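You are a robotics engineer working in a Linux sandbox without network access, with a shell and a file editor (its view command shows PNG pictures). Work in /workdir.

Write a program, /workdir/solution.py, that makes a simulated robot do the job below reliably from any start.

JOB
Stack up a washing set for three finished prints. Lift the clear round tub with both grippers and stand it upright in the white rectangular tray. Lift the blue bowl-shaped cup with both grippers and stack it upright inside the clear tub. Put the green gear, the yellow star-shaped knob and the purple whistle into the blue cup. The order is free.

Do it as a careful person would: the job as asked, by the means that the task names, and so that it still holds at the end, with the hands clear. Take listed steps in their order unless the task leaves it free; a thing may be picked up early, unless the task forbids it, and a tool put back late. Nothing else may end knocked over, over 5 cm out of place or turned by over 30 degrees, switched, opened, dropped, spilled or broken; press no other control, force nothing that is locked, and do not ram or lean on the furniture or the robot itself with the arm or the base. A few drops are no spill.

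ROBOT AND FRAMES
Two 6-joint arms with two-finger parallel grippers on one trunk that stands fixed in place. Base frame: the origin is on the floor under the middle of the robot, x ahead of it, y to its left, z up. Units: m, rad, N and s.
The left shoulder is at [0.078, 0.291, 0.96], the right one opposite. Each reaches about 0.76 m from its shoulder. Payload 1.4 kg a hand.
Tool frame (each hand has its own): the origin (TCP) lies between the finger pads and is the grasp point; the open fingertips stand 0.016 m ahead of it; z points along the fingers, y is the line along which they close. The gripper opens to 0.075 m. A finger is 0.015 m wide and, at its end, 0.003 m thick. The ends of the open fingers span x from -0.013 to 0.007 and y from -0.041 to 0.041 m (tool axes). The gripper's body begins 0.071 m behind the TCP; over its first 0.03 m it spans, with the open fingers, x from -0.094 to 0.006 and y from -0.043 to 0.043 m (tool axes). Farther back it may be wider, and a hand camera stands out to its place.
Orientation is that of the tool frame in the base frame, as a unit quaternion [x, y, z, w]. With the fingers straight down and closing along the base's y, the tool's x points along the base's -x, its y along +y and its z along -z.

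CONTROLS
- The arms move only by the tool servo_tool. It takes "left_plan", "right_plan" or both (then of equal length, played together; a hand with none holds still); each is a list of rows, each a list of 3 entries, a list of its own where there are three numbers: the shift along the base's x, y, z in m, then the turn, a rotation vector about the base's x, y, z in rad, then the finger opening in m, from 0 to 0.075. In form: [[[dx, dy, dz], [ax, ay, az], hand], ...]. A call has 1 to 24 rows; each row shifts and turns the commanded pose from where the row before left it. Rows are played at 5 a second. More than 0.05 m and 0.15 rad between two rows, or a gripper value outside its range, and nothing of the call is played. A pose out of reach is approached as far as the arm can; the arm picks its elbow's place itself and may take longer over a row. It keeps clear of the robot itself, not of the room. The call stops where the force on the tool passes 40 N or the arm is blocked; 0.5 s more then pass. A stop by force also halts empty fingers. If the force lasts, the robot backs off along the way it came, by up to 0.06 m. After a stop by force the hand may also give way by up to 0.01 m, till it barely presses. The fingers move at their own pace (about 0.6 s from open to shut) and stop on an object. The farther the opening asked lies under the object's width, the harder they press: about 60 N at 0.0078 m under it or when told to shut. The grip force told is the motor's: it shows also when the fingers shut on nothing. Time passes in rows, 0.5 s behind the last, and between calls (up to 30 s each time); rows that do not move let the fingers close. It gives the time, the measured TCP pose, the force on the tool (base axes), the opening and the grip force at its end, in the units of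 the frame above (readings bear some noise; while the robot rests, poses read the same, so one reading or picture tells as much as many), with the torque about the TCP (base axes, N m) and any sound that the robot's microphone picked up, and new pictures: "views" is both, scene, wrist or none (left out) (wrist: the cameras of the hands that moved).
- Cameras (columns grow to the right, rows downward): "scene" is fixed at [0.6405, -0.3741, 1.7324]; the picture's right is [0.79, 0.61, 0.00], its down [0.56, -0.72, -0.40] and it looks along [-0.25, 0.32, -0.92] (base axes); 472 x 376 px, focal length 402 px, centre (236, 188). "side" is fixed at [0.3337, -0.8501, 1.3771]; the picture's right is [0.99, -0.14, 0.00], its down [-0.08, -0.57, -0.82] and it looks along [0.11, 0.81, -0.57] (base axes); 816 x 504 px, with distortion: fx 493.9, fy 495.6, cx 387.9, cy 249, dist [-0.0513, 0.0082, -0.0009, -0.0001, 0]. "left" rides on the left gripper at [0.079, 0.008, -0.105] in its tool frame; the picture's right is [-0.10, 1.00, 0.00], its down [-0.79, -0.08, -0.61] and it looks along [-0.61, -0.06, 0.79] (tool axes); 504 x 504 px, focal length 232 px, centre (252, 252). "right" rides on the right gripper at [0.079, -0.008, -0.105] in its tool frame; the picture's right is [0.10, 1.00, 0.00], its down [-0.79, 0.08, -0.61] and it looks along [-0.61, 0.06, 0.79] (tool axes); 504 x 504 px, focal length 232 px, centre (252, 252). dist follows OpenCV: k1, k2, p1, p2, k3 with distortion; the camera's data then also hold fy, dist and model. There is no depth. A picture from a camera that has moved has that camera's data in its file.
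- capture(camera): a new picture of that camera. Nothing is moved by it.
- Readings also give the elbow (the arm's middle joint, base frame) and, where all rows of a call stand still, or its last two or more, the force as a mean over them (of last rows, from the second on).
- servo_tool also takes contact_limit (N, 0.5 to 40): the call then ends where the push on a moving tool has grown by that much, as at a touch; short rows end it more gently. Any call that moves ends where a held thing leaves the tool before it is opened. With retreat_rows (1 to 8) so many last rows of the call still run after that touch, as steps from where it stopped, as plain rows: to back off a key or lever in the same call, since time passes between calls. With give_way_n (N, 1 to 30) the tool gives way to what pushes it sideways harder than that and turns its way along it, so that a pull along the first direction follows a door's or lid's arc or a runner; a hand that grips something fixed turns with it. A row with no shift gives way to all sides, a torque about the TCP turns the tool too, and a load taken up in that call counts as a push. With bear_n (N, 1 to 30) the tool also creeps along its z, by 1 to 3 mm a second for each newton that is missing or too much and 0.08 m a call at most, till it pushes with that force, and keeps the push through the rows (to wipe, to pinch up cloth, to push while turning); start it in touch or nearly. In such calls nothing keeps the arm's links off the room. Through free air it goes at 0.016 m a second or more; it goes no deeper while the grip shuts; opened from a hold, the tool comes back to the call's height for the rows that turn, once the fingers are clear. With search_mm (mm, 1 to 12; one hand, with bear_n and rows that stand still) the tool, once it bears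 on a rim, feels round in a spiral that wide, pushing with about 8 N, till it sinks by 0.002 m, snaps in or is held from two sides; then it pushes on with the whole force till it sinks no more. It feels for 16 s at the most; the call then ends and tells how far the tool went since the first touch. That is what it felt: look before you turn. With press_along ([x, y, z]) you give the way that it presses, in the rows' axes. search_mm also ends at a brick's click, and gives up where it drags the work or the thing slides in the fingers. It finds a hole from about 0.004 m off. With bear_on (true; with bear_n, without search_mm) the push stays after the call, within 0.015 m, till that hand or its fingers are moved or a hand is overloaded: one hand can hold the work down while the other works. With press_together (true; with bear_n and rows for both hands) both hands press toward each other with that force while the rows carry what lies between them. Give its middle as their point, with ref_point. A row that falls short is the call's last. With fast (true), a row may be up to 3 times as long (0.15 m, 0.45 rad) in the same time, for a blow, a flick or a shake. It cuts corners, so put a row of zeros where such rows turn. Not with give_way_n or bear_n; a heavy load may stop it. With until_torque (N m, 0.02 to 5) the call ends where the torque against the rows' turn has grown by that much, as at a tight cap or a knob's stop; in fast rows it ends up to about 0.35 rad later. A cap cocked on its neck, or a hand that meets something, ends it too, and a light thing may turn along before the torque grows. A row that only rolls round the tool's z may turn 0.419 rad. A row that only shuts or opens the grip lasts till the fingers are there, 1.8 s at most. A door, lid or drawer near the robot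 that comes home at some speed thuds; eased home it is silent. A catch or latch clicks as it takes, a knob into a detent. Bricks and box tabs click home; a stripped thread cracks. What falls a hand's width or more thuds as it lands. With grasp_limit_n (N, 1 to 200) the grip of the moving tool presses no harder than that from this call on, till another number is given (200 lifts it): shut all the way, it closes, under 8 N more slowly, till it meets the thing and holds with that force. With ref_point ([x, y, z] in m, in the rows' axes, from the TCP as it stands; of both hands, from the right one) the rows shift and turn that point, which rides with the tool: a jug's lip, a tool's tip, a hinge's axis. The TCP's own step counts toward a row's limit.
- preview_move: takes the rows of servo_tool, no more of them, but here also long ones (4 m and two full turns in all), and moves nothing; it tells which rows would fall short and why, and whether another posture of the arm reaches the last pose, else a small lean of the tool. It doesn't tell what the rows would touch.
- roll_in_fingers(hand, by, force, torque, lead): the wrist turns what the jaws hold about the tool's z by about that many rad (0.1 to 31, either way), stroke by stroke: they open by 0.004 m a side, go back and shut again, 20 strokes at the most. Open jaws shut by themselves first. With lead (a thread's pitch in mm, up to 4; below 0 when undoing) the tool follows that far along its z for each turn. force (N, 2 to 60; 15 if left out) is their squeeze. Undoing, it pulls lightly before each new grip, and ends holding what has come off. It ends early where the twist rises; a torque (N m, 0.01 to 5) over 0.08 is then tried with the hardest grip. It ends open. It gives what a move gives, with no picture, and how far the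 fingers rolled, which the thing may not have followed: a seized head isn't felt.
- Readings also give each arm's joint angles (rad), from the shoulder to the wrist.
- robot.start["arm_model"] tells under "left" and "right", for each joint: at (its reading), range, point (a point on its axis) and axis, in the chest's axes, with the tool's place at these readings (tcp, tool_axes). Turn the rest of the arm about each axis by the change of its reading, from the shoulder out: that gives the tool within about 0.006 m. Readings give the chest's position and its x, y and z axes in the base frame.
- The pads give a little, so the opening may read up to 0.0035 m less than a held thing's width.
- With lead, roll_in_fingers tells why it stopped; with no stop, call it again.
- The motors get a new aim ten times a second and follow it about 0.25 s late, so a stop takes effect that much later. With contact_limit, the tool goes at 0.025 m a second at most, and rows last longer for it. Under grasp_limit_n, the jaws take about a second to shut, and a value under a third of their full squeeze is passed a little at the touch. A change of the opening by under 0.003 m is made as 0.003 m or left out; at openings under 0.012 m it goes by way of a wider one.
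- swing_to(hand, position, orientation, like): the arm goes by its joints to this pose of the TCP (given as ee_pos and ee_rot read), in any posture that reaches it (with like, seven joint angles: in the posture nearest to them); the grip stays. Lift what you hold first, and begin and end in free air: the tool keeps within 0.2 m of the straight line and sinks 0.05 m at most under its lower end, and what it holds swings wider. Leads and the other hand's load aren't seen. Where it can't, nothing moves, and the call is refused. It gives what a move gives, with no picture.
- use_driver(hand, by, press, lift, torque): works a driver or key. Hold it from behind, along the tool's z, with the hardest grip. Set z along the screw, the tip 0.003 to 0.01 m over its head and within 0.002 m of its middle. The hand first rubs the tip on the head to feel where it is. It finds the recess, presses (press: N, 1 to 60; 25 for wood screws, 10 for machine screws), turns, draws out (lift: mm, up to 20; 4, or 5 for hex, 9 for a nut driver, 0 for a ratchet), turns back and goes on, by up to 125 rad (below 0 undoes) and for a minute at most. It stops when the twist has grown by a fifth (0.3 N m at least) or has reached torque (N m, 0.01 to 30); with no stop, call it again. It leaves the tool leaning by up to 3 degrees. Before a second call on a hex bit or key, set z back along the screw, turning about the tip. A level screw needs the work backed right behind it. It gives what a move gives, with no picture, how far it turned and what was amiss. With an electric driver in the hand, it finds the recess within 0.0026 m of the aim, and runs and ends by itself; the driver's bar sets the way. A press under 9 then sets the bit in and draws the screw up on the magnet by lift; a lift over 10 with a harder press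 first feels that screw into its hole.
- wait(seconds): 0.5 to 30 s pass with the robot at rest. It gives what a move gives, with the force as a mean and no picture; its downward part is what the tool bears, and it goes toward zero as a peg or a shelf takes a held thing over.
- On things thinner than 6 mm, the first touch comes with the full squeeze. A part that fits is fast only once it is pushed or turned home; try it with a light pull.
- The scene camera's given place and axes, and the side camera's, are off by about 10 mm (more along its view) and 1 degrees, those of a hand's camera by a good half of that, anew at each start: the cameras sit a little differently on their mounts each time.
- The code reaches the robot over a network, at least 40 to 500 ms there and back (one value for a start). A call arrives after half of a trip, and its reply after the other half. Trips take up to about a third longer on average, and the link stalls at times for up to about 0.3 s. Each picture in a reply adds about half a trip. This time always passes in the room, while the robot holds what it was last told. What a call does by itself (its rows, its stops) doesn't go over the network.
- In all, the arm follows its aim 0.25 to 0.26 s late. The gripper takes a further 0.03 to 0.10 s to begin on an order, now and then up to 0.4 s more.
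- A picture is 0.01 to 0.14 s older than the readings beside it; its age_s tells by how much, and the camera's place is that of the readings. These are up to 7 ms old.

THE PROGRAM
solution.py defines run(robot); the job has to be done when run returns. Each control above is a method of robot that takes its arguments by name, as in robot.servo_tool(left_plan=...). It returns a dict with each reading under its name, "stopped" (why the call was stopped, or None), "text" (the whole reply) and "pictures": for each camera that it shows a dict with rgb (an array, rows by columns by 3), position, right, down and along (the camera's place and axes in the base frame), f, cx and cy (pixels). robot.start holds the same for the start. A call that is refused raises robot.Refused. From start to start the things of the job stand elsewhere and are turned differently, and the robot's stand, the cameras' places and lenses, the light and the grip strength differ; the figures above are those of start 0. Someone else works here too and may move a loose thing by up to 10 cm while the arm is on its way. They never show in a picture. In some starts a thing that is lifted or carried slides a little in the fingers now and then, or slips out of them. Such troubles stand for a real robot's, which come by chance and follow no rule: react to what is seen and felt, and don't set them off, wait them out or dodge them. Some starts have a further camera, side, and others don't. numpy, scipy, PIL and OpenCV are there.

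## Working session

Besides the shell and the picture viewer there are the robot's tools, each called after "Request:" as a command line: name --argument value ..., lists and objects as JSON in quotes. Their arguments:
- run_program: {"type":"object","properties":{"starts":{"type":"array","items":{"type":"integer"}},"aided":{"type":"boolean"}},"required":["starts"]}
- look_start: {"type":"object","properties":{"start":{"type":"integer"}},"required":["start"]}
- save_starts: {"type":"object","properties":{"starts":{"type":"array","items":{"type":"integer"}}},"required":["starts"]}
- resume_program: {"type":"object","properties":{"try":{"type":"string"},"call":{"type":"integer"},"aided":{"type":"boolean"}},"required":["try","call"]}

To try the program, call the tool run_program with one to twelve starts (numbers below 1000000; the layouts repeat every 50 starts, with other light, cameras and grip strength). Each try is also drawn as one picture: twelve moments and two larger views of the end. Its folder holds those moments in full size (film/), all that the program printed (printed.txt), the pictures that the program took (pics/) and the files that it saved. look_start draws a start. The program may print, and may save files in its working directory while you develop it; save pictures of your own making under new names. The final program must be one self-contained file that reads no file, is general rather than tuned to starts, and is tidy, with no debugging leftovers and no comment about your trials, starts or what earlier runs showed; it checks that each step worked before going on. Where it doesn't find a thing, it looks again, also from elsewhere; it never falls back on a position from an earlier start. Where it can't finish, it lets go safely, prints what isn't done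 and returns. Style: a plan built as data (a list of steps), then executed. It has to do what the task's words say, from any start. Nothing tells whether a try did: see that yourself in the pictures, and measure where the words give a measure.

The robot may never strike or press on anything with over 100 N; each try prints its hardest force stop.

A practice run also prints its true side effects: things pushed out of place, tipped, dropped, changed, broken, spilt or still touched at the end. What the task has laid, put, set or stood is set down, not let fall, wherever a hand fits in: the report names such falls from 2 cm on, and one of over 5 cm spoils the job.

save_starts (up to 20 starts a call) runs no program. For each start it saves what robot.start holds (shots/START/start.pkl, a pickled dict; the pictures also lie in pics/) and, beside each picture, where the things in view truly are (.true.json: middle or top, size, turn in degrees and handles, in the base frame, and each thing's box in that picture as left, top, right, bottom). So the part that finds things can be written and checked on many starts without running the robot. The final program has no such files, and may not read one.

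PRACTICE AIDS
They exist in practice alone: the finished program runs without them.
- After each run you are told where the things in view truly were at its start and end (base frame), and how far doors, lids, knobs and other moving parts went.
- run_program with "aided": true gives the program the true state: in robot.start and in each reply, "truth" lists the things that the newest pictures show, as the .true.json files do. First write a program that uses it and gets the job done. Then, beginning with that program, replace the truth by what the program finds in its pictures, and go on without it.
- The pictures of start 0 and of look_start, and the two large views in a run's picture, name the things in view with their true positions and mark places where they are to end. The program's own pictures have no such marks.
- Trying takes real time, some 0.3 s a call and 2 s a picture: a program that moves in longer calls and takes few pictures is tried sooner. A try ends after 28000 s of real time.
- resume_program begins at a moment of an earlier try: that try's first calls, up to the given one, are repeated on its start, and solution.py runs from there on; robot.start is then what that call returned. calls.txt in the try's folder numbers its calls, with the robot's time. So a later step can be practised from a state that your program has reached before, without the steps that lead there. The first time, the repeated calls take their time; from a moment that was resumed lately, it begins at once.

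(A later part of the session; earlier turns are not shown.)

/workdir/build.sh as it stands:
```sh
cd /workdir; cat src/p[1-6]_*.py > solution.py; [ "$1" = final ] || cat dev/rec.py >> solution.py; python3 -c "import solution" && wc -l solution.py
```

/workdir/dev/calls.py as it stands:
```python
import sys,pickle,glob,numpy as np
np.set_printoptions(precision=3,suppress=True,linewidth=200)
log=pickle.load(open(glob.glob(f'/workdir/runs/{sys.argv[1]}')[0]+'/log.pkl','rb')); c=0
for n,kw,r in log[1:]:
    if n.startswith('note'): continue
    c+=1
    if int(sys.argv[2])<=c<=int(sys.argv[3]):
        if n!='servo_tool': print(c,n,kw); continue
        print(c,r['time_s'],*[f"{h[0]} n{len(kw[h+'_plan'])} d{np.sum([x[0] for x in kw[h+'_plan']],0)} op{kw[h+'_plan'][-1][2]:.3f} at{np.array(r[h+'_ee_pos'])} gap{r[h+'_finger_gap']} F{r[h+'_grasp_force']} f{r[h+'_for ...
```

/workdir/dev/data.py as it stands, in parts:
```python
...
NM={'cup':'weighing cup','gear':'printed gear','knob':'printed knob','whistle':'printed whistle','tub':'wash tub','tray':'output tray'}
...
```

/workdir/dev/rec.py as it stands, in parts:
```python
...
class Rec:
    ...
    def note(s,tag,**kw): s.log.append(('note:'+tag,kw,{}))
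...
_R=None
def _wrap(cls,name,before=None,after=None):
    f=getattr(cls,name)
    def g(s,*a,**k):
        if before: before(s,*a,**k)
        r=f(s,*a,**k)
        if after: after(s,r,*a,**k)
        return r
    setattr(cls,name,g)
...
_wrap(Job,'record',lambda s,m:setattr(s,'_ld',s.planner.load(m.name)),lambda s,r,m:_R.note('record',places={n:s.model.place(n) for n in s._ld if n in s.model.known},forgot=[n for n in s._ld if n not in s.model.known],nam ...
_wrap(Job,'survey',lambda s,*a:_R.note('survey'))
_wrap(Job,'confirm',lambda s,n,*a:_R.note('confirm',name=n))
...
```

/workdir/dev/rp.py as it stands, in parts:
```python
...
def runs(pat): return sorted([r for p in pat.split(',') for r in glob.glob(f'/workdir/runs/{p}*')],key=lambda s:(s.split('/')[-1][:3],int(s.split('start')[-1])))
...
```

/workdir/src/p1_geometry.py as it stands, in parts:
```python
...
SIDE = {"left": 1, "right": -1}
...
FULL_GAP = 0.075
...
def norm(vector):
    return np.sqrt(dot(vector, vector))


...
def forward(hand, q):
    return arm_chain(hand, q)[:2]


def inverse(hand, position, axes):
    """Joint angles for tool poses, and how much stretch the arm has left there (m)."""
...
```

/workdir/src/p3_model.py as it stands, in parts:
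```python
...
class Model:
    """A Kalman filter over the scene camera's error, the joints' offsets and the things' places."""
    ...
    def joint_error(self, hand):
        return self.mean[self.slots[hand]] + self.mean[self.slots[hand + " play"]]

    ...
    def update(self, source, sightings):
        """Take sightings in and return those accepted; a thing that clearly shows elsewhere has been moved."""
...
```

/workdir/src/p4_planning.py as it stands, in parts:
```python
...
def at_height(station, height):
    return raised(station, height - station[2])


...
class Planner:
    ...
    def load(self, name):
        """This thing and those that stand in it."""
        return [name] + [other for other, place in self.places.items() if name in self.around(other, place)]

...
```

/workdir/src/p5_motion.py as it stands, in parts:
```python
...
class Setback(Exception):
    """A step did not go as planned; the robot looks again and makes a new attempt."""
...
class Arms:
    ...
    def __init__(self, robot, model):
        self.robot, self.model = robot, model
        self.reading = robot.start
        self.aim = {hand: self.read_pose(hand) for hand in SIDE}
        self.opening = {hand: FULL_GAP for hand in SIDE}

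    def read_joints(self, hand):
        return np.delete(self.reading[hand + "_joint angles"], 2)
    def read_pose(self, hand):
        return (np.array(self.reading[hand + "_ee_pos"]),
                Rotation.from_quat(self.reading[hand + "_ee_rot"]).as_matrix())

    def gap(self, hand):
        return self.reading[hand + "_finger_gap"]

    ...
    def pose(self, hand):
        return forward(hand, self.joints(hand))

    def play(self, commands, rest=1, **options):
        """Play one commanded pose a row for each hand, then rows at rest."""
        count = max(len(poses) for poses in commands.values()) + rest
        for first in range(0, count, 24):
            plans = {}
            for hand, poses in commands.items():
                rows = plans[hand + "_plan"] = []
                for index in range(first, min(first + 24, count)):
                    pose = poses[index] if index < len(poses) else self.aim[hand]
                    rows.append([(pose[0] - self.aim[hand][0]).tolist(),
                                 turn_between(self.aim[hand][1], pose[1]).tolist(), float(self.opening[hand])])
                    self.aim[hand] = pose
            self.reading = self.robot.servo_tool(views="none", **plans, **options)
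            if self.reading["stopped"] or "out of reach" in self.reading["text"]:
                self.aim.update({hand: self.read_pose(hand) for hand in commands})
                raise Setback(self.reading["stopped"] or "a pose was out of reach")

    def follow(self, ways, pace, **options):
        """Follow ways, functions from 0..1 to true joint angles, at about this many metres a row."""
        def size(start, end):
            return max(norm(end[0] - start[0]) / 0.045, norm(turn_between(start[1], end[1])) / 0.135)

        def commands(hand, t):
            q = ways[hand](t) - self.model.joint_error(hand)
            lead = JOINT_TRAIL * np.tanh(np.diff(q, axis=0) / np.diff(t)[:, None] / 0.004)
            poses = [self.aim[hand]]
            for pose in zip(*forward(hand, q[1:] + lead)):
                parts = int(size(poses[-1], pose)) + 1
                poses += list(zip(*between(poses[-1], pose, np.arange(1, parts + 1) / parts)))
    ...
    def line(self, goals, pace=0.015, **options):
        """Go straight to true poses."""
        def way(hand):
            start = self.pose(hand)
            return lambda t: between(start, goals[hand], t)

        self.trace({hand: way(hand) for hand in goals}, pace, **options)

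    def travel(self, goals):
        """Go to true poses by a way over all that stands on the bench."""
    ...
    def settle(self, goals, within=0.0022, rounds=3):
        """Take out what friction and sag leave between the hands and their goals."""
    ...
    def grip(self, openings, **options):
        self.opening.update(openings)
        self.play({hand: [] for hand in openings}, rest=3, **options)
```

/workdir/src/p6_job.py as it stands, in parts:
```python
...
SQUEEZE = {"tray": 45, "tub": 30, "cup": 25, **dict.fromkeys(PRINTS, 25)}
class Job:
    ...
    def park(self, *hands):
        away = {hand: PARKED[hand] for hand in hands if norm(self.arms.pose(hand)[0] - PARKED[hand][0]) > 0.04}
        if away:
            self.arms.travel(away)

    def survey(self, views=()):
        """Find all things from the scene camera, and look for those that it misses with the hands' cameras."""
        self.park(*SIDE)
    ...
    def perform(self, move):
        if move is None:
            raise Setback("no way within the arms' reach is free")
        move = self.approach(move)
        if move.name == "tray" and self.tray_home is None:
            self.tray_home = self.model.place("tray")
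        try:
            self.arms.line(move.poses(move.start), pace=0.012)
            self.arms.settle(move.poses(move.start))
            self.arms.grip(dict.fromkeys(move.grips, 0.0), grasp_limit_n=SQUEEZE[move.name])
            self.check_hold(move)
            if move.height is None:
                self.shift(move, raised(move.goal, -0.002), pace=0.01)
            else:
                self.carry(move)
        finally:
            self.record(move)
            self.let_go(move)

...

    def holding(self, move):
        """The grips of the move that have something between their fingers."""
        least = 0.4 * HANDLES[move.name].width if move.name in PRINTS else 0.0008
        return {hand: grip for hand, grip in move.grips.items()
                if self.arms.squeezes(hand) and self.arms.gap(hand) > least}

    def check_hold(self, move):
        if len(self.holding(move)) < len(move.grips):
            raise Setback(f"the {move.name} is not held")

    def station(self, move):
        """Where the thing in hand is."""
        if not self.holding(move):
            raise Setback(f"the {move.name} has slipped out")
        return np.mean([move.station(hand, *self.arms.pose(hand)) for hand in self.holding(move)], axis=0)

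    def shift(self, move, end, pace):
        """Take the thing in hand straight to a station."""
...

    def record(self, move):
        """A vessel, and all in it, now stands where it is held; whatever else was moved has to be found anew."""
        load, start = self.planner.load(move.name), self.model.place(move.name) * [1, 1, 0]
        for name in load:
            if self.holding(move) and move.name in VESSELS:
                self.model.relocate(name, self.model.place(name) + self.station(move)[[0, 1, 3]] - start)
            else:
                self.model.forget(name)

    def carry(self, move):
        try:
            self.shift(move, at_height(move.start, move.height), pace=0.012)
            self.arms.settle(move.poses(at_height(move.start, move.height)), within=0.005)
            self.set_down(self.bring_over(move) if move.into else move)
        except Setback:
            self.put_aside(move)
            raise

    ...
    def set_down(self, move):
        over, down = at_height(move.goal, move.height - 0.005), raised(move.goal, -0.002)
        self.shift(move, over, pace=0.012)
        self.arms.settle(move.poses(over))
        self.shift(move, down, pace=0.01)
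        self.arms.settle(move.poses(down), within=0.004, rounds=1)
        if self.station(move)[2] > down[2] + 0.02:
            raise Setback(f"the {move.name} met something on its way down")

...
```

```bash
cd /workdir && python3 dev/show.py 014 1 | cut -c1-150 | grep -v "release at.*foot 0 tilt [01]" | awk '/^==/{print;next} /!!/{print;next} /release/{print prev; print} {prev=$0}' | grep -E "==|!!|cup |tub |foot (2[0-9]|3[0-9]|[4-9][0-9])" | head -90
```

```text
== /workdir/runs/014_start8
16 32s slide cup [0.708 0.123]->[0.605 0.215] z0 T0 ['l h-45 t50 l7'] c1.6
65      release at [0.607, 0.212, 0.78] foot 22 tilt 0 gap [0.023]
85      release at [0.598, 0.205, 0.801] foot 37 tilt 1 gap [0.0164]
90 175s slide cup [0.593 0.209]->[0.53 0.2 ] z0 T0 ['l h-90 t20 l7'] c0.0
116 233s slide tub [0.701 0.001]->[ 0.575 -0.01 ] z0 T0 ['r h0 t60 l3'] c2.9
132 267s carry cup [0.53  0.114]->[ 0.571 -0.013] z21 T15 ['l h-30 t35 l-7', 'r h-7 t35 l12'] c17.5
154      release at [0.574, -0.018, 0.802] foot 20 tilt 3 gap [0.0036, 0.0042]
159 317s carry tub [ 0.572 -0.017]->[ 0.568 -0.186] z3 T0 ['l h-22 t60 l-3', 'r h-7 t30 l3'] c3.2
== /workdir/runs/014_start9
32      release at [0.643, 0.133, 0.78] foot 21 tilt 0 gap [0.0161]
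52      release at [0.648, 0.133, 0.786] foot 28 tilt 1 gap [0.0234]
74      release at [0.636, 0.136, 0.801] foot 37 tilt 1 gap [0.0164]
95   !! the tub has moved
111 207s carry cup [0.53 0.11]->[ 0.55  -0.044] z21 T0 ['l h-15 t35 l-7', 'r h7 t35 l12'] c12.3
131      release at [0.552, -0.05, 0.801] foot 20 tilt 1 gap [0.0021, 0.0034]
149 275s carry tub [ 0.543 -0.05 ]->[ 0.546 -0.236] z13 T0 ['l h-22 t65 l-3', 'r h-7 t20 l3'] c4.4
== /workdir/runs/014_start10
75      release at [0.577, 0.219, 0.787] foot 29 tilt 0 gap [0.0241]
94      release at [0.575, 0.226, 0.801] foot 38 tilt 0 gap [0.0162]
99 209s slide cup [0.569 0.237]->[0.5   0.095] z0 T0 ['l h-90 t20 l7'] c0.0
112 242s slide tub [ 0.683 -0.055]->[ 0.53 -0.04] z0 T0 ['r h-7 t50 l3'] c1.6
125 273s carry cup [0.499 0.1  ]->[ 0.536 -0.037] z19 T15 ['l h-30 t35 l-7', 'r h-7 t25 l12'] c8.1
165 347s carry tub [ 0.532 -0.042]->[ 0.481 -0.228] z3 T0 ['l h-22 t50 l-3', 'r h-7 t20 l3'] c1.9
184   !! a pose was out of reach
== /workdir/runs/014_start11
60      release at [0.609, 0.196, 0.789] foot 31 tilt 0 gap [0.0243]
79      release at [0.602, 0.202, 0.795] foot 31 tilt 0 gap [0.0165]
109 220s carry cup [0.483 0.141]->[0.539 0.005] z20 T15 ['l h-0 t20 l-12', 'r h15 t35 l7'] c8.9
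131 260s carry tub [0.534 0.004]->[ 0.531 -0.235] z3 T0 ['l h-22 t60 l-7', 'r h-7 t25 l3'] c3.3
== /workdir/runs/014_start13
22   !! the gear is not held
43      release at [0.562, 0.241, 0.78] foot 21 tilt 1 gap [0.0165]
61      release at [0.561, 0.24, 0.78] foot 22 tilt 0 gap [0.023]
81      release at [0.563, 0.242, 0.801] foot 37 tilt 1 gap [0.017]
86 184s slide cup [0.56  0.246]->[0.485 0.095] z0 T0 ['l h-90 t20 l7'] c0.0
111 245s carry cup [0.487 0.095]->[ 0.505 -0.087] z18 T15 ['l h-30 t35 l-7', 'r h-15 t20 l12'] c6.3
149 320s carry tub [ 0.5   -0.088]->[ 0.469 -0.271] z3 T0 ['l h-38 t60 l-3', 'r h-22 t20 l3'] c3.0
== /workdir/runs/014_start14
49      release at [0.552, 0.207, 0.784] foot 26 tilt 0 gap [0.0227]
68      release at [0.552, 0.207, 0.801] foot 37 tilt 0 gap [0.0168]
111 233s carry cup [0.468 0.098]->[ 0.535 -0.059] z17 T30 ['l h-45 t35 l-7', 'r h-30 t15 l12'] c5.3
136 280s carry tub [ 0.532 -0.059]->[ 0.524 -0.246] z3 T0 ['l h-22 t60 l-7', 'r h-7 t20 l3'] c3.5
== /workdir/runs/014_start15
48      release at [0.643, 0.229, 0.783] foot 25 tilt 0 gap [0.0236]
66      release at [0.632, 0.23, 0.804] foot 41 tilt 1 gap [0.0167]
85 174s slide tub [ 0.707 -0.022]->[ 0.545 -0.055] z0 T0 ['r h-7 t60 l3'] c2.8
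98 204s carry cup [0.529 0.082]->[ 0.553 -0.057] z20 T15 ['l h-30 t35 l-7', 'r h-7 t30 l12'] c10.3
120      release at [0.55, -0.064, 0.802] foot 20 tilt 2 gap [0.0034, 0.0039]
125 252s carry tub [ 0.547 -0.059]->[ 0.529 -0.228] z3 T0 ['l h-22 t60 l-3', 'r h-7 t20 l3'] c3.0
== /workdir/runs/014_start16
48      release at [0.611, 0.345, 0.78] foot 22 tilt 1 gap [0.0232]
69      release at [0.607, 0.341, 0.801] foot 37 tilt 1 gap [0.016]
74 132s slide cup [0.602 0.345]->[0.515 0.095] z0 T0 ['l h-90 t20 l7'] c0.0
113   !! the tub does not show where it was
138 261s carry cup [0.515 0.099]->[ 0.529 -0.04 ] z20 T0 ['l h-38 t35 l-7', 'r h-15 t30 l12'] c9.8
175 326s carry tub [ 0.525 -0.042]->[ 0.486 -0.217] z3 T0 ['l h-22 t50 l-7', 'r h-7 t20 l3'] c2.0
```

```bash
cd /workdir && python3 dev/show.py 014_start13 2 | sed -n 8,22p | cut -c1-160; python3 dev/calls.py 014_start13 17 43 | cut -c1-150;  python3 dev/show.py 014_start9 2 | sed -n 8,14p| cut -c1-160; python3 dev/calls.py 014_start9 20 33 | cut -c1-150; python3 dev/rp.py 014_start13:gear:19:30 014_start9:cup:27 014_start16:tub:111:112:113
```

```text
16        scene cup[3 2] gea[2 1] kno[1 1] tra[ 3 -1] tub[2 1] whi[3 1] 
16        scene  
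16 34s carry gear [0.484 0.019]->[0.563 0.243] z3 T0 ['l h-60 t20 l0'] c0.0
18    confirm gear
19        left gea[3 2] kno[2 1] whi[3 1] MISS cup
22   !! the gear is not held
23      release at [0.577, -0.003, 0.759] foot 0 tilt 0 gap [0.0]
28        scene cup[3 1] gea[3 1] kno[1 1] tra[4 0] tub[2 1] whi[3 1] 
28        scene  
28 60s carry gear [ 0.58  -0.002]->[0.563 0.242] z21 T0 ['l h-40 t35 l0'] c7.4
30    confirm gear
31        left gea[2 2] whi[3 1] MISS cup knob
36    confirm cup
37        left cup[2 4] whi[2 3] MISS knob
43      release at [0.562, 0.241, 0.78] foot 21 tilt 1 gap [0.0165]
17 39.6 l n18 d[ 0.23  -0.304 -0.117] op0.040 at[0.477 0.021 0.89 ] gap0.0402 F0.1 f[-8.3, 5.1, -1.4]  
18 41.3 l n4 d[-0.001  0.004 -0.054] op0.040 at[0.477 0.021 0.84 ] gap0.0402 F0.1 f[-0.6, 0.2, 1.5]  
19 capture {'camera': 'left'}
20 43.8 l n5 d[-0.002  0.001 -0.023] op0.040 at[0.477 0.022 0.817] gap0.0402 F0.1 f[-0.4, -0.6, 2.2]  
21 45.7 l n5 d[-0.     0.    -0.036] op0.040 at[0.476 0.021 0.78 ] gap0.0402 F0.1 f[-1.0, 1.0, 1.3]  
22 48.6 l n3 d[0. 0. 0.] op0.000 at[0.475 0.021 0.777] gap0.0 F1.4 f[-0.2, 0.6, 1.7]  
23 capture {'camera': 'scene'}
24 50.8 l n3 d[0. 0. 0.] op0.026 at[0.475 0.022 0.777] gap0.0259 F0.0 f[-0.2, 0.0, 1.2]  
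25 52.9 l n6 d[ 0.004 -0.002  0.042] op0.026 at[0.475 0.023 0.805] gap0.0259 F0.1 f[-0.5, 0.3, -2.1]  
26 55.0 l n6 d[-0.002  0.002  0.084] op0.026 at[0.474 0.023 0.887] gap0.0259 F0.0 f[0.8, -0.2, -1.4]  
27 59.5 l n18 d[-0.231  0.299  0.104] op0.026 at[0.249 0.321 1.003] gap0.0259 F0.1 f[2.7, -0.1, 2.2]  
28 capture {'camera': 'scene'}
29 65.4 l n21 d[ 0.327 -0.323 -0.117] op0.040 at[ 0.572 -0.001  0.891] gap0.04 F0.0 f[-9.0, 4.2, -1.6]  
30 67.1 l n4 d[-0.001  0.004 -0.054] op0.040 at[ 0.572 -0.001  0.843] gap0.04 F0.0 f[-0.1, -0.4, 1.9]  
31 capture {'camera': 'left'}
32 69.7 l n5 d[-0.001  0.001 -0.023] op0.040 at[0.572 0.001 0.818] gap0.04 F0.1 f[-0.1, -0.5, 2.1]  
33 71.8 l n6 d[-0.001 -0.    -0.036] op0.040 at[0.57  0.001 0.78 ] gap0.04 F0.0 f[-1.8, 1.0, 1.3]  
34 74.6 l n3 d[0. 0. 0.] op0.000 at[0.571 0.001 0.778] gap0.0165 F24.1 f[0.2, 0.4, 0.2]  
35 78.2 l n14 d[ 0.002 -0.     0.114] op0.000 at[0.571 0.001 0.891] gap0.0165 F23.1 f[-6.6, 3.8, -1.6]  
36 82.9 l n19 d[-0.019  0.241  0.011] op0.000 at[0.553 0.241 0.893] gap0.0165 F24.2 f[4.8, 0.0, -0.7]  
37 capture {'camera': 'left'}
38 84.8 l n2 d[ 0.002  0.004 -0.017] op0.000 at[0.554 0.245 0.888] gap0.0165 F23.6 f[-1.0, 0.2, 2.7]  
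39 86.2 l n2 d[ 0.002  0.001 -0.   ] op0.000 at[0.555 0.246 0.882] gap0.0165 F24.0 f[1.2, 0.0, 0.8]  
40 87.5 l n2 d[ 0.    -0.003  0.012] op0.000 at[0.556 0.244 0.883] gap0.0165 F23.8 f[10.8, 0.5, -0.8]  
41 88.8 l n2 d[-0.002  0.001  0.002] op0.000 at[0.554 0.246 0.886] gap0.0165 F23.1 f[3.4, -0.1, -1.5]  
42 92.3 l n13 d[-0.002 -0.001 -0.102] op0.000 at[0.556 0.245 0.799] gap0.0165 F23.5 f[-1.5, 0.5, 2.9]  
43 capture {'camera': 'scene'}
16        scene cup[1 1] gea[1 0] kno[ 2 -1] tra[ 2 -2] tub[0 0] whi[0 1] 
16        scene  
16 29s carry gear [0.498 0.015]->[0.643 0.135] z21 T0 ['l h-20 t35 l0'] c7.7
18    confirm gear
19        left cup[1 1] gea[1 1] kno[2 0] MISS whistle
25    confirm cup
26        left cup[1 2] MISS knob whistle
20 37.2 l n4 d[-0.002  0.001 -0.023] op0.040 at[0.491 0.015 0.815] gap0.04 F0.1 f[-1.0, 0.8, 1.2]  
21 38.8 l n5 d[-0.     0.    -0.036] op0.040 at[0.49  0.014 0.777] gap0.04 F0.1 f[-0.6, -0.2, 2.5]  
22 39.9 l n2 d[ 0.004 -0.     0.01 ] op0.040 at[0.492 0.015 0.778] gap0.04 F0.1 f[2.5, -2.8, -1.0]  
23 42.3 l n3 d[0. 0. 0.] op0.000 at[0.492 0.016 0.777] gap0.0161 F22.0 f[0.0, -0.9, -0.8]  
24 45.7 l n14 d[-0.002 -0.004  0.117] op0.000 at[0.49  0.015 0.886] gap0.0161 F21.8 f[-0.1, 0.7, -3.2]  
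25 49.3 l n15 d[ 0.145  0.122 -0.013] op0.000 at[0.637 0.134 0.889] gap0.0161 F21.4 f[-8.4, 1.9, -2.3]  
26 capture {'camera': 'left'}
27 50.5 l n2 d[ 0.     0.002 -0.002] op0.000 at[0.637 0.136 0.88 ] gap0.0161 F20.9 f[4.8, -1.6, 0.5]  
28 51.6 l n2 d[0.001 0.001 0.005] op0.000 at[0.636 0.137 0.878] gap0.0161 F21.3 f[7.8, -2.3, 0.3]  
29 52.6 l n2 d[-0.    -0.004  0.007] op0.000 at[0.637 0.135 0.885] gap0.0161 F21.2 f[6.5, -2.2, -0.6]  
30 53.6 l n2 d[-0.     0.004 -0.01 ] op0.000 at[0.637 0.136 0.886] gap0.0161 F21.8 f[-12.1, 3.0, -2.4]  
31 56.8 l n13 d[-0.003 -0.001 -0.096] op0.000 at[0.637 0.136 0.798] gap0.0161 F21.7 f[0.2, -0.7, 2.2]  
32 capture {'camera': 'scene'}
33 58.4 l n3 d[0. 0. 0.] op0.026 at[0.636 0.136 0.796] gap0.026 F0.1 f[-2.9, 1.3, 1.8]  Traceback (most recent call last):
  File "/workdir/dev/rp.py", line 50, in <module>
    e=[e for e in E if e.get('call')==int(cl.strip('n'))][0]; M=logged(start,e); P=picture(e)
      ~~~~~~~~~~~~~~~~~~~~~~~~~~~~~~~~~~~~~~~~~~~~~~~~~~~^^^
IndexError: list index out of range
```

```bash
cd /workdir && python3 dev/show.py 014_start16 2 | sed -n '/^10[0-9] /,/^14[0-9] /p' | cut -c1-160;  python3 dev/show.py 014_start10 2 | sed -n '/^165 /,$p'| cut -c1-160; python3 dev/calls.py 014_start10 178 186 | cut -c1-250; python3 - <<'E'
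import pickle,numpy as np
log=pickle.load(open('/workdir/runs/014_start10/log.pkl','rb'));c=0
for n,kw,r in log[1:]:
    if n.startswith('note'): continue
    c+=1
    if c in (184,): print(r['text'][-500:])
E
```

```text
100        scene cup[-1  1] tra[ 2 -1] tub[0 0] 
100        scene  MISS gear knob whistle
100 190s carry cup [0.514 0.098]->[ 0.524 -0.037] z20 T30 ['l h-22 t20 l-12', 'r h-7 t35 l7'] c9.6
102    confirm cup
103        left cup[-1  0] 
104        right cup[-1 -1] 
110    confirm tub
111        left  MISS tub
112        right  MISS tub
113        scene  MISS tub
113   !! the tub does not show where it was
121      release at [0.517, 0.098, 0.781] foot 0 tilt 1 gap [0.0042, 0.0034]
126        scene cup[-1  0] tra[2 0] tub[0 0] 
126        scene  MISS gear knob whistle
126 237s slide tub [ 0.563 -0.012]->[ 0.53 -0.04] z0 T0 ['r h75 t25 l-3'] c0.1
127    confirm tub
128        right cup[-2  1] tub[-1  0] 
133      release at [0.525, -0.039, 0.795] foot 0 tilt 0 gap [0.0027]
138        scene cup[-2  1] tra[2 0] tub[-1  1] 
138        scene  MISS gear knob whistle
138 261s carry cup [0.515 0.099]->[ 0.529 -0.04 ] z20 T0 ['l h-38 t35 l-7', 'r h-15 t30 l12'] c9.8
140    confirm cup
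165        scene cup[0 9] tra[4 5] tub[-2  7] 
165        scene  MISS gear knob whistle
165 347s carry tub [ 0.532 -0.042]->[ 0.481 -0.228] z3 T0 ['l h-22 t50 l-3', 'r h-7 t20 l3'] c1.9
166    confirm tub
167        left tub[-2  7] MISS cup
168        right cup[1 9] tub[-2  5] 
174    confirm tray
175        left  MISS tray
176        right tra[3 5] 
183      release at [0.478, -0.236, 0.799] foot 4 tilt 0 gap [0.004, 0.0043]
184   !! a pose was out of reach
189        scene cup[1 6] tra[4 6] MISS tub
189        scene  MISS gear knob whistle
189 390s slide tray [ 0.511 -0.227]->[ 0.585 -0.292] z0 T3 ['r h41 t35 l0'] c1.0
191    confirm tray
192        right cup[1 6] tra[2 6] 
198      release at [0.584, -0.297, 0.77] foot 0 tilt 0 gap [0.0022]
203        scene cup[3 7] tra[3 7] MISS tub
203        scene  MISS gear knob whistle
178 371.9 l n2 d[-0.002  0.002 -0.012] op0.000 at[ 0.49  -0.19   0.914] gap0.004 F31.4 f[-6.3, 8.2, -0.2] r n2 d[ 0.004 -0.     0.009] op0.000 at[ 0.462 -0.29   0.89 ] gap0.0043 F31.0 f[4.1, 1.9, -1.7]  
179 373.1 l n2 d[ 0.001  0.002 -0.005] op0.000 at[ 0.491 -0.191  0.915] gap0.004 F30.2 f[-5.1, 7.3, 0.0] r n2 d[ 0.    -0.001  0.006] op0.000 at[ 0.463 -0.292  0.891] gap0.0043 F31.0 f[2.5, 0.6, -4.6]  
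180 374.4 l n2 d[-0.003  0.003 -0.011] op0.000 at[ 0.491 -0.194  0.915] gap0.004 F30.7 f[4.3, -9.3, 6.3] r n2 d[ 0.003 -0.     0.006] op0.000 at[ 0.463 -0.294  0.893] gap0.0043 F31.8 f[-2.4, 1.9, -8.8]  
181 377.0 l n9 d[ 0.003 -0.005 -0.044] op0.000 at[ 0.491 -0.194  0.863] gap0.004 F30.2 f[0.7, -3.8, 3.5] r n9 d[-0.007  0.002 -0.078] op0.000 at[ 0.463 -0.292  0.838] gap0.0043 F30.7 f[0.0, 0.2, 1.4]  
182 378.2 l n2 d[-0.001  0.004 -0.008] op0.000 at[ 0.492 -0.194  0.862] gap0.004 F30.3 f[-2.6, 1.2, 3.6] r n2 d[ 0.006 -0.     0.009] op0.000 at[ 0.465 -0.292  0.838] gap0.0043 F30.2 f[1.6, -0.7, -1.5]  
183 capture {'camera': 'scene'}
184 380.3 l n3 d[0. 0. 0.] op0.028 at[ 0.491 -0.194  0.862] gap0.0277 F0.1 f[-0.3, 1.2, 0.8] r n3 d[0. 0. 0.] op0.028 at[ 0.466 -0.291  0.838] gap0.0281 F0.0 f[2.4, 0.8, -0.8]  
185 381.9 l n4 d[-0.   -0.    0.06] op0.028 at[ 0.487 -0.182  0.881] gap0.0277 F0.1 f[0.6, -0.5, -2.9] r n4 d[0.001 0.    0.057] op0.028 at[ 0.468 -0.289  0.894] gap0.0281 F0.0 f[-2.6, 0.1, -2.2]  
186 387.6 l n24 d[-0.225  0.519  0.078] op0.028 at[0.268 0.336 0.973] gap0.0277 F0.1 f[3.1, -0.7, 0.9] r n24 d[-0.217 -0.04   0.111] op0.028 at[ 0.255 -0.33   1.011] gap0.0281 F0.1 f[3.4, -0.2, 2.6]  
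33, 0.152]
right_force: [2.4, 0.8, -0.8]
right_mean force: [2.55, 0.19, -1.24]
right_moment: [-0.03, 0.02, -0.06]
right_finger_gap: 0.0281
right_grasp_force: 0.0
right_joint angles: [-0.01, 0.506, 0.0, 1.761, 0.565, 1.522, 0.129]
right_elbow: [0.2081, -0.3018, 1.1909]
left joints allow a turn about the tool's z of: [2.443, -1.571]
right joints allow a turn about the tool's z of: [1.92, -2.269]
chest position: [0.0001, -0.0001, 0.96]
chest axes: [[1.0, 0.0, 0.0], [0.0, 1.0, 0.0], [0.0, 0.0, 1.0]]
```

```bash
cd /workdir && python3 - <<'E'
import pickle,numpy as np
log=pickle.load(open('/workdir/runs/014_start10/log.pkl','rb'));c=0
for n,kw,r in log[1:]:
    if n.startswith('note'): continue
    c+=1
    if c in (184,): print([l for l in r['text'].split('\n') if 'reach' in l])
E
python3 dev/rp.py 014_start16:all:111:112:113
```

```text
["left hand out of reach, approached as far as the arm can: row 1 (row 1: the arm can't take that pose from this posture; short by 0.0 m and 0.07 rad)"]
```

View /workdir/v/a.png

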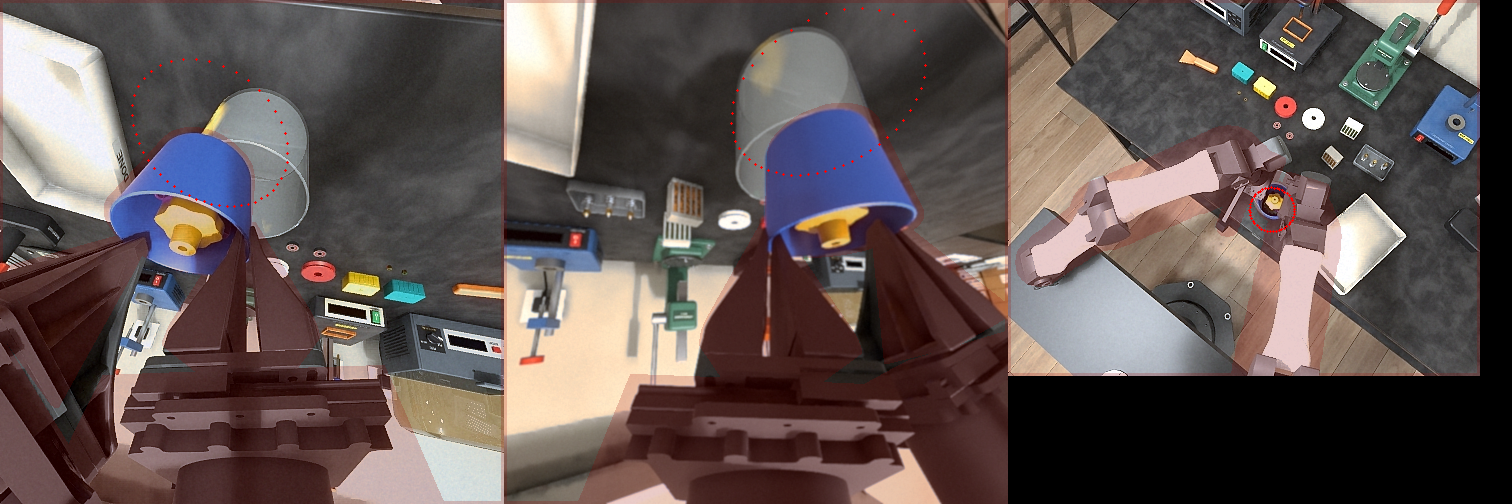

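```bash
cd /workdir && cat > dev/two.py <<'E'
import sys
_a=sys.argv; sys.argv=_a[:1]
exec(open('/workdir/dev/rp.py').read().split("if __name__")[0])
for run in runs(_a[1]):
    log=pickle.load(open(run+'/log.pkl','rb')); c=0; aim={h:np.array(log[0][2][h+'_ee_pos']) for h in SIDE}; on=False; M=Model(log[0][2])
    for n,kw,r in log[1:]:
        if n=='note:move': on=kw['text'].startswith('carry '+_a[2]); on and print(run[-7:],kw['text'])
        if n=='note:release': on=False
        if n=='note:seen': M.mean=kw['mean']
        if n.startswith('note'): continue
        c+=1
        if n=='capture' and on and r.get('truth'):
            for t in r['truth']:
                if t['name']==NM[_a[2]] and 'centre' in t and t['foot_top_z'][0]>.76: print('      truth',t['centre'],t['tilt'])
        if n!='servo_tool': continue
        for h in SIDE:
            if h+'_plan' in kw: aim[h]=np.array(r[h+'_ee_pos']) if r['stopped'] else aim[h]+np.sum([x[0] for x in kw[h+'_plan']],0)
        if on and r['left_grasp_force']>3:
            p={h:forward(h,np.delete(r[h+'_joint angles'],2)+M.joint_error(h))[0] for h in SIDE}
            print(c,'L-R',((p['left']-p['right'])*1000).round(),'d',round(1000*norm(p['left']-p['right']),1),'z',round(1000*(p['left'][2]-.75)),*[f"{h[0]} lead{((aim[h]-r[h+'_ee_pos'])*1000).round()} f{np.round(r[h+'_force'])} sl{1000*inverse(h,*forward(h,np.delete(r[h+'_joint angles'],2)))[1]:.0f} g{r[h+'_finger_gap']*1000:.1f}" for h in SIDE])
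E
python3 dev/two.py 014_start10,014_start9,014_start8 tub
```

```text
_start8 carry tub [ 0.572 -0.017]->[ 0.568 -0.186] z3 T0 ['l h-22 t60 l-3', 'r h-7 t30 l3'] c3.2
166 L-R [ 36. 110.   2.] d 116.0 z 88 l lead[ -3.   1. -11.] f[-2. -1.  2.] sl133 g3.6 r lead[ 0. -4. -5.] f[-6. -2. -0.] sl53 g5.0
167 L-R [ 35. 111.   3.] d 116.6 z 145 l lead[ 0. -2. 12.] f[-0. -2. -3.] sl123 g3.8 r lead[ 3. -4. 17.] f[-1.  1. -4.] sl34 g5.0
168 L-R [ 34. 111.   0.] d 116.5 z 147 l lead[ 0. -1.  9.] f[-3. -1. -2.] sl122 g3.8 r lead[ 4. -5. 22.] f[10.  8. -2.] sl34 g5.2
169 L-R [ 34. 113.  -1.] d 117.7 z 148 l lead[-0.  1.  8.] f[-0. -2. -3.] sl122 g3.8 r lead[ 5. -6. 24.] f[ 6.  6. -2.] sl35 g5.6
170 L-R [ 36. 112.   4.] d 117.7 z 149 l lead[-2. -2. -8.] f[-11.   9.   1.] sl29 g3.8 r lead[ 3. -4. 12.] f[ 4.  4. -1.] sl85 g5.0
      truth [0.567, -0.186, 0.855] 1
      truth [0.567, -0.186, 0.855] 1
173 L-R [ 37. 111.   4.] d 116.6 z 145 l lead[ -1.  -1. -10.] f[-9.  7.  1.] sl29 g3.8 r lead[ 4. -6.  6.] f[ 2.  2. -0.] sl87 g4.8
174 L-R [ 36. 110.   5.] d 115.5 z 147 l lead[ -1.  -1. -11.] f[-5.  1.  1.] sl29 g4.0 r lead[ 8. -9. 12.] f[-2.  3. -3.] sl87 g5.2
175 L-R [ 36. 112.   3.] d 117.4 z 147 l lead[ -2.   3. -15.] f[ 2. -4.  1.] sl28 g4.0 r lead[ 10. -11.  16.] f[-0.  3. -3.] sl87 g5.6
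176 L-R [ 38. 110.   4.] d 116.5 z 147 l lead[ -4.   4. -18.] f[-5.  2.  1.] sl28 g4.0 r lead[12. -3. 20.] f[-4.  1. -3.] sl87 g5.4
177 L-R [ 37. 109.   5.] d 115.3 z 95 l lead[ -3.   2. -17.] f[-2.  1.  2.] sl36 g3.8 r lead[ 2. -4. -6.] f[1. 3. 2.] sl104 g5.0
178 L-R [ 36. 110.   5.] d 115.6 z 95 l lead[ -2.   4. -23.] f[-1. -2.  2.] sl35 g3.8 r lead[ 7. -6.  5.] f[4. 3. 0.] sl106 g5.2
_start9 carry tub [ 0.543 -0.05 ]->[ 0.546 -0.236] z13 T0 ['l h-22 t65 l-3', 'r h-7 t20 l3'] c4.4
158 L-R [ 39. 109.   2.] d 115.9 z 88 l lead[ 1. -1.  2.] f[ 1. -2. -0.] sl153 g4.7 r lead[ 1. -5. -4.] f[-5. -1. -0.] sl58 g4.9
159 L-R [ 34. 112.   2.] d 117.0 z 145 l lead[ 4.  0. 10.] f[-0. -0. -2.] sl147 g4.4 r lead[ 5. -1. 16.] f[-1.  1. -3.] sl38 g4.7
160 L-R [ 33. 112.  -1.] d 116.6 z 146 l lead[3. 1. 9.] f[ 0. -1. -2.] sl147 g4.4 r lead[ 8. -1. 21.] f[ 1.  2. -4.] sl37 g4.7
161 L-R [ 33. 112.  -2.] d 116.8 z 151 l lead[1. 2. 5.] f[ 0.  0. -2.] sl146 g4.2 r lead[10.  2. 22.] f[ 5.  3. -3.] sl36 g4.7
162 L-R [ 35. 113.  -1.] d 118.0 z 152 l lead[ -0.   5. -10.] f[-2.  1.  0.] sl145 g4.2 r lead[10.  2. 22.] f[ 5.  4. -3.] sl36 g4.7
163 L-R [ 32. 113.   7.] d 117.7 z 148 l lead[ 2.  1. -9.] f[-6.  5. -0.] sl24 g2.9 r lead[3. 0. 6.] f[ 0.  1. -2.] sl71 g4.7
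      truth [0.546, -0.236, 0.851] 1
      truth [0.546, -0.236, 0.851] 1
166 L-R [ 33. 112.   6.] d 117.3 z 147 l lead[  1.   2. -12.] f[-8.  8.  1.] sl23 g2.9 r lead[ 1. -0.  2.] f[ 4.  2. -0.] sl72 g4.7
167 L-R [ 33. 113.   7.] d 118.0 z 147 l lead[  2.   3. -16.] f[-4.  5.  2.] sl23 g2.9 r lead[ 0. -0. 10.] f[ 7.  1. -1.] sl72 g4.7
168 L-R [ 33. 113.   4.] d 118.1 z 146 l lead[  1.   5. -21.] f[-2.  2.  4.] sl22 g2.9 r lead[ 2.  2. 18.] f[ 3.  0. -5.] sl73 g4.7
169 L-R [ 35. 112.   5.] d 117.3 z 150 l lead[ 2.  7. -6.] f[ 0. -2.  0.] sl22 g2.6 r lead[ 1.  5. 20.] f[ 4. -1. -5.] sl73 g4.7
170 L-R [ 34. 112.   6.] d 116.9 z 103 l lead[  1.   5. -17.] f[-0. -0.  3.] sl28 g2.9 r lead[ 0.  2. -2.] f[ 2. -1. -0.] sl89 g4.7
171 L-R [ 34. 113.   5.] d 118.2 z 101 l lead[  1.   7. -21.] f[-0.  0.  3.] sl28 g2.9 r lead[ 4.  3. 10.] f[-2. -0. -3.] sl89 g4.7
start10 carry tub [ 0.532 -0.042]->[ 0.481 -0.228] z3 T0 ['l h-22 t50 l-3', 'r h-7 t20 l3'] c1.9
171 L-R [ 32. 113.   3.] d 117.7 z 88 l lead[-1.  2. -8.] f[ 1. -1.  2.] sl119 g4.0 r lead[-1. -1. -2.] f[-3. -1.  1.] sl56 g4.3
172 L-R [ 32. 115.   2.] d 119.9 z 145 l lead[ 3.  1. 13.] f[-0.  0. -3.] sl106 g4.0 r lead[ 3.  2. 14.] f[ 7.  3. -2.] sl38 g4.3
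173 L-R [ 33. 115.   3.] d 119.9 z 153 l lead[ 4.  2. 11.] f[-1. -1. -2.] sl103 g4.0 r lead[ 4.  3. 16.] f[ 3.  2. -3.] sl36 g4.3
174 L-R [ 34. 111.   7.] d 116.6 z 154 l lead[  0.   2. -10.] f[-5.  7. -0.] sl22 g4.0 r lead[ 4. -1. 10.] f[ 4.  1. -2.] sl117 g4.3
      truth [0.478, -0.236, 0.858] 1
      truth [0.478, -0.236, 0.858] 1
177 L-R [ 36. 112.   9.] d 118.2 z 151 l lead[ 1.  3. -0.] f[ 4. -6.  1.] sl23 g4.0 r lead[ 1.  1. -1.] f[ 1.  0. -0.] sl120 g4.3
178 L-R [ 35. 112.   9.] d 117.5 z 150 l lead[  0.   3. -10.] f[-6.  8. -0.] sl23 g4.0 r lead[ 6. -0. 10.] f[ 4.  2. -2.] sl122 g4.3
179 L-R [ 35. 112.   8.] d 118.1 z 149 l lead[  1.   6. -16.] f[-5.  7.  0.] sl23 g4.0 r lead[ 5. -1. 15.] f[ 2.  1. -5.] sl122 g4.3
180 L-R [ 36. 112.   6.] d 118.0 z 149 l lead[ -3.  12. -26.] f[ 4. -9.  6.] sl23 g4.0 r lead[ 8.  1. 19.] f[-2.  2. -9.] sl121 g4.3
181 L-R [ 37. 110.   8.] d 116.5 z 97 l lead[  0.   7. -18.] f[ 1. -4.  4.] sl34 g4.0 r lead[ 1.  1. -4.] f[0. 0. 1.] sl141 g4.3
182 L-R [ 35. 111.   8.] d 116.8 z 97 l lead[ -1.  11. -26.] f[-3.  1.  4.] sl35 g4.0 r lead[6. 1. 5.] f[ 2. -1. -2.] sl142 g4.3
```

```bash
cd /workdir && python3 - <<'E'
import pickle,numpy as np
from scipy.spatial.transform import Rotation as R
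log=pickle.load(open('/workdir/runs/014_start10/log.pkl','rb'));c=0
p=np.array(log[0][2]['left_ee_pos']); A=R.from_quat(log[0][2]['left_ee_rot'])
for n,kw,r in log[1:]:
    if n.startswith('note'): continue
    c+=1
    for row in kw.get('left_plan',[]): p=p+row[0]; A=R.from_rotvec(row[1])*A
    if 'left_plan' in kw and (c in (15,152,164) or c>=180): print(c,'aim-read',((p-r['left_ee_pos'])*1000).round(),np.degrees((A*R.from_quat(r['left_ee_rot']).inv()).as_rotvec()).round(1))
E
cp solution.py /tmp/sol_keep.py; cat > solution.py <<'E'
import numpy as np
from scipy.spatial.transform import Rotation as R
def run(robot):
    r=robot.start; p=r['left_ee_pos']; q=r['left_ee_rot']; print(p,q,r['left_joint angles'])
    goal=[0.25,0.33,1.0]
    r=robot.swing_to(hand='left',position=goal,orientation=[0,1,0,0],like=r['left_joint angles']); print(r['time_s'],r['left_ee_pos'],r['left_ee_rot'],r['left_joint angles'],r['stopped'],r['left_finger_gap'],r['text'][-200:])
    for d in (.02,-.02,-.02,.02):
        r=robot.servo_tool(left_plan=[[[d,0,d],[0,0,0],.028]]*2+[[[0,0,0],[0,0,0],.028]],views='none'); print(r['time_s'],r['left_ee_pos'],r['left_ee_rot'])
E
```

```text
180 aim-read [ -3.  12. -26.] [ 4.2  2.1 -0.2]
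181 aim-read [  0.   7. -18.] [1.8 1.  0.3]
182 aim-read [ -1.  11. -26.] [3.  1.9 0.3]
184 aim-read [ -1.  11. -26.] [3.2 2.3 0.1]
185 aim-read [ 3. -1. 15.] [ 2.   1.4 -0.1]
186 aim-read [-2. -1.  1.] [ 1.2  3.1 -1.3]
187 aim-read [-2. -1.  1.] [ 1.6  3.1 -1.5]
188 aim-read [ 2. -1.  1.] [ 2.   3.1 -1. ]
```

Request:
resume_program --try "014_start10" --call 188

```text
start 10: the program ran to its end; ended at 397 s after 5 calls; force stops 0; side effects: output tray was pushed out of place; picture: runs/015_start10/film.png
truly, at the start (base frame, m): wash tub middle [0.684, -0.064, 0.795], turned -159.0 degrees; done output tray top [0.582, -0.3, 0.753], turned -47.0 degrees; weighing cup middle [0.716, 0.074, 0.78], turned 171.0 degrees; wash tub top [0.684, -0.064, 0.752], turned -159.0 degrees; printed gear middle [0.476, -0.026, 0.759], turned -176.0 degrees; printed knob middle [0.469, -0.117, 0.763], turned 134.0 degrees; printed whistle middle [0.563, 0.109, 0.758], turned 96.0 degrees; output tray middle [0.582, -0.3, 0.77], turned -47.0 degrees
truly, at the end (base frame, m): wash tub middle [0.484, -0.173, 0.799], turned -170.0 degrees; done output tray top [0.507, -0.233, 0.753], turned -50.0 degrees; weighing cup middle [0.487, -0.162, 0.788], turned 153.0 degrees; wash tub top [0.484, -0.173, 0.756], turned -170.0 degrees; printed gear middle [0.489, -0.156, 0.771], turned 165.0 degrees; printed knob middle [0.489, -0.178, 0.787], turned 107.0 degrees; printed whistle middle [0.477, -0.153, 0.786], turned 71.0 degrees; output tray middle [0.507, -0.233, 0.77], turned -50.0 degrees
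truly, parts that move: red roller wheel crush rib slides from 0 (shut) to 6 (open) mm: 0 at the start, 0 to 0 on the way, 0 at the end; insert press power switch turns from -7 (shut) to 7 (open) degrees: -7 at the start, -7 to -7 on the way, -7 at the end; white roller wheel crush rib slides from 0 (shut) to 6 (open) mm: 0 at the start, 0 to 0 on the way, 0 at the end; filament dryer material dial turns from 0 (shut) to 120 (open) degrees: 0 at the start, 0 to 0 on the way, 0 at the end
[0.2563, 0.3389, 0.9715] [0.015, 1.0, 0.009, 0.02] [-0.147, -0.148, 0.0, 1.99, 1.258, 1.583, -0.176]
391.4 [0.2484, 0.3314, 0.9986] [0.001, 1.0, 0.001, 0.0] [-0.133, -0.141, 0.0, 1.881, 1.4, 1.573, -0.134] None 0.0277 t angles: [-0.159, -0.12, 0.0, 1.812, 1.463, 1.518, -0.171]
right_elbow: [0.049, -0.298, 1.2221]
chest position: [0.0001, -0.0001, 0.96]
chest axes: [[1.0, 0.0, 0.0], [0.0, 1.0, 0.0], [0.0, 0.0, 1.0]]
392.6 [0.2828, 0.3304, 1.0337] [0.001, 1.0, 0.001, 0.002]
394.0 [0.2443, 0.3283, 0.9963] [-0.001, 1.0, 0.001, -0.002]
395.5 [0.2068, 0.3302, 0.9558] [-0.002, 1.0, 0.001, -0.002]
396.9 [0.2473, 0.3309, 0.9932] [0.0, 1.0, 0.001, 0.002]
```

```bash
cd /workdir && python3 - <<'E'
def sub(f,a,b,n=1):
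    s=open(f).read(); assert s.count(a)>=1,(f,a); open(f,'w').write(s.replace(a,b,n))
P5='src/p5_motion.py';P6='src/p6_job.py'
sub(P5,"""        self.opening = {hand: FULL_GAP for hand in SIDE}
""","""        self.opening = {hand: FULL_GAP for hand in SIDE}
        self.adrift = set()  # hands whose commanded pose may not be the aim kept here
""")
sub(P5,"""            if self.reading["stopped"] or "out of reach" in self.reading["text"]:
                self.aim.update({hand: self.read_pose(hand) for hand in commands})
                raise Setback(self.reading["stopped"] or "a pose was out of reach")
""","""            if self.reading["stopped"] or "out of reach" in self.reading["text"]:
                self.adrift.update(commands)
            if self.reading["stopped"]:
                self.aim.update({hand: self.read_pose(hand) for hand in commands})
                raise Setback(self.reading["stopped"])

    def realign(self, hand):
        \"\"\"In free air, make the commanded pose the aim again.\"\"\"
        if hand in self.adrift:
            position, axes = self.aim[hand]
            self.reading = self.robot.swing_to(hand=hand, position=position.tolist(),
                                               orientation=Rotation.from_matrix(axes).as_quat().tolist(),
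                                               like=self.reading[hand + "_joint angles"])
            self.adrift.remove(hand)
""")
sub(P6,"""            self.arms.travel(away)
""","""            self.arms.travel(away)
        for hand in hands:
            self.arms.realign(hand)
""")
sub(P6,"""            self.arms.line(move.poses(move.start), pace=0.012)
            self.arms.settle(move.poses(move.start))
            self.arms.grip(dict.fromkeys(move.grips, 0.0), grasp_limit_n=SQUEEZE[move.name])
            self.check_hold(move)
""","""            self.take(move)
""")
sub(P6,"""    def holding(self, move):""","""    def take(self, move):
        poses = move.poses(move.start)
        self.arms.line(poses, pace=0.012)
        self.arms.settle(poses)
        if max(norm(self.arms.pose(hand)[0] - position) for hand, (position, _) in poses.items()) > 0.007:
            raise Setback(f"the fingers do not get round the {move.name}")
        self.arms.grip(dict.fromkeys(move.grips, 0.0), grasp_limit_n=SQUEEZE[move.name])
        self.check_hold(move)

    def holding(self, move):""")
sub(P6,"""    def record(self, move):""","""    def settle(self, move, station, within, rounds):
        \"\"\"Close in on a station, with both hands alike so that they do not fight; returns what is still missing.\"\"\"
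        for _ in range(rounds):
            miss = (station - self.station(move))[:3]
            poses = {hand: self.arms.pose(hand) for hand in move.grips}
            self.arms.settle({hand: (position + miss, axes) for hand, (position, axes) in poses.items()}, within, 1)
        return (station - self.station(move))[:3]

    def record(self, move):""")
sub(P6,"self.arms.settle(move.poses(at_height(move.start, move.height)), within=0.005)","self.settle(move, at_height(move.start, move.height), within=0.006, rounds=2)")
sub(P6,"""        self.arms.settle(move.poses(over))
        self.shift(move, down, pace=0.01)
        self.arms.settle(move.poses(down), within=0.004, rounds=1)
        if self.station(move)[2] > down[2] + 0.02:
""","""        if norm(self.settle(move, over, within=0.0025, rounds=3)[:2]) > 0.01:
            raise Setback(f"the {move.name} does not get over its place")
        self.shift(move, down, pace=0.01)
        if self.settle(move, down, within=0.004, rounds=1)[2] < -0.02:
""")
s=open('dev/rec.py').read()
s=s.replace("_wrap(Job,'survey'","_wrap(Job,'settle',None,lambda s,r,m,*a,**k:_R.note('settled',name=m.name,miss=r,within=k['within']))\n_wrap(Job,'take',None,lambda s,r,m:_R.note('taken',name=m.name,miss=[p[0]-s.arms.pose(h)[0] for h,p in m.poses(m.start).items()],gap=[s.arms.gap(h) for h in m.grips]))\n_wrap(Job,'survey'")
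open('dev/rec.py','w').write(s)
E
sh build.sh
```

```text
1623 solution.py
```

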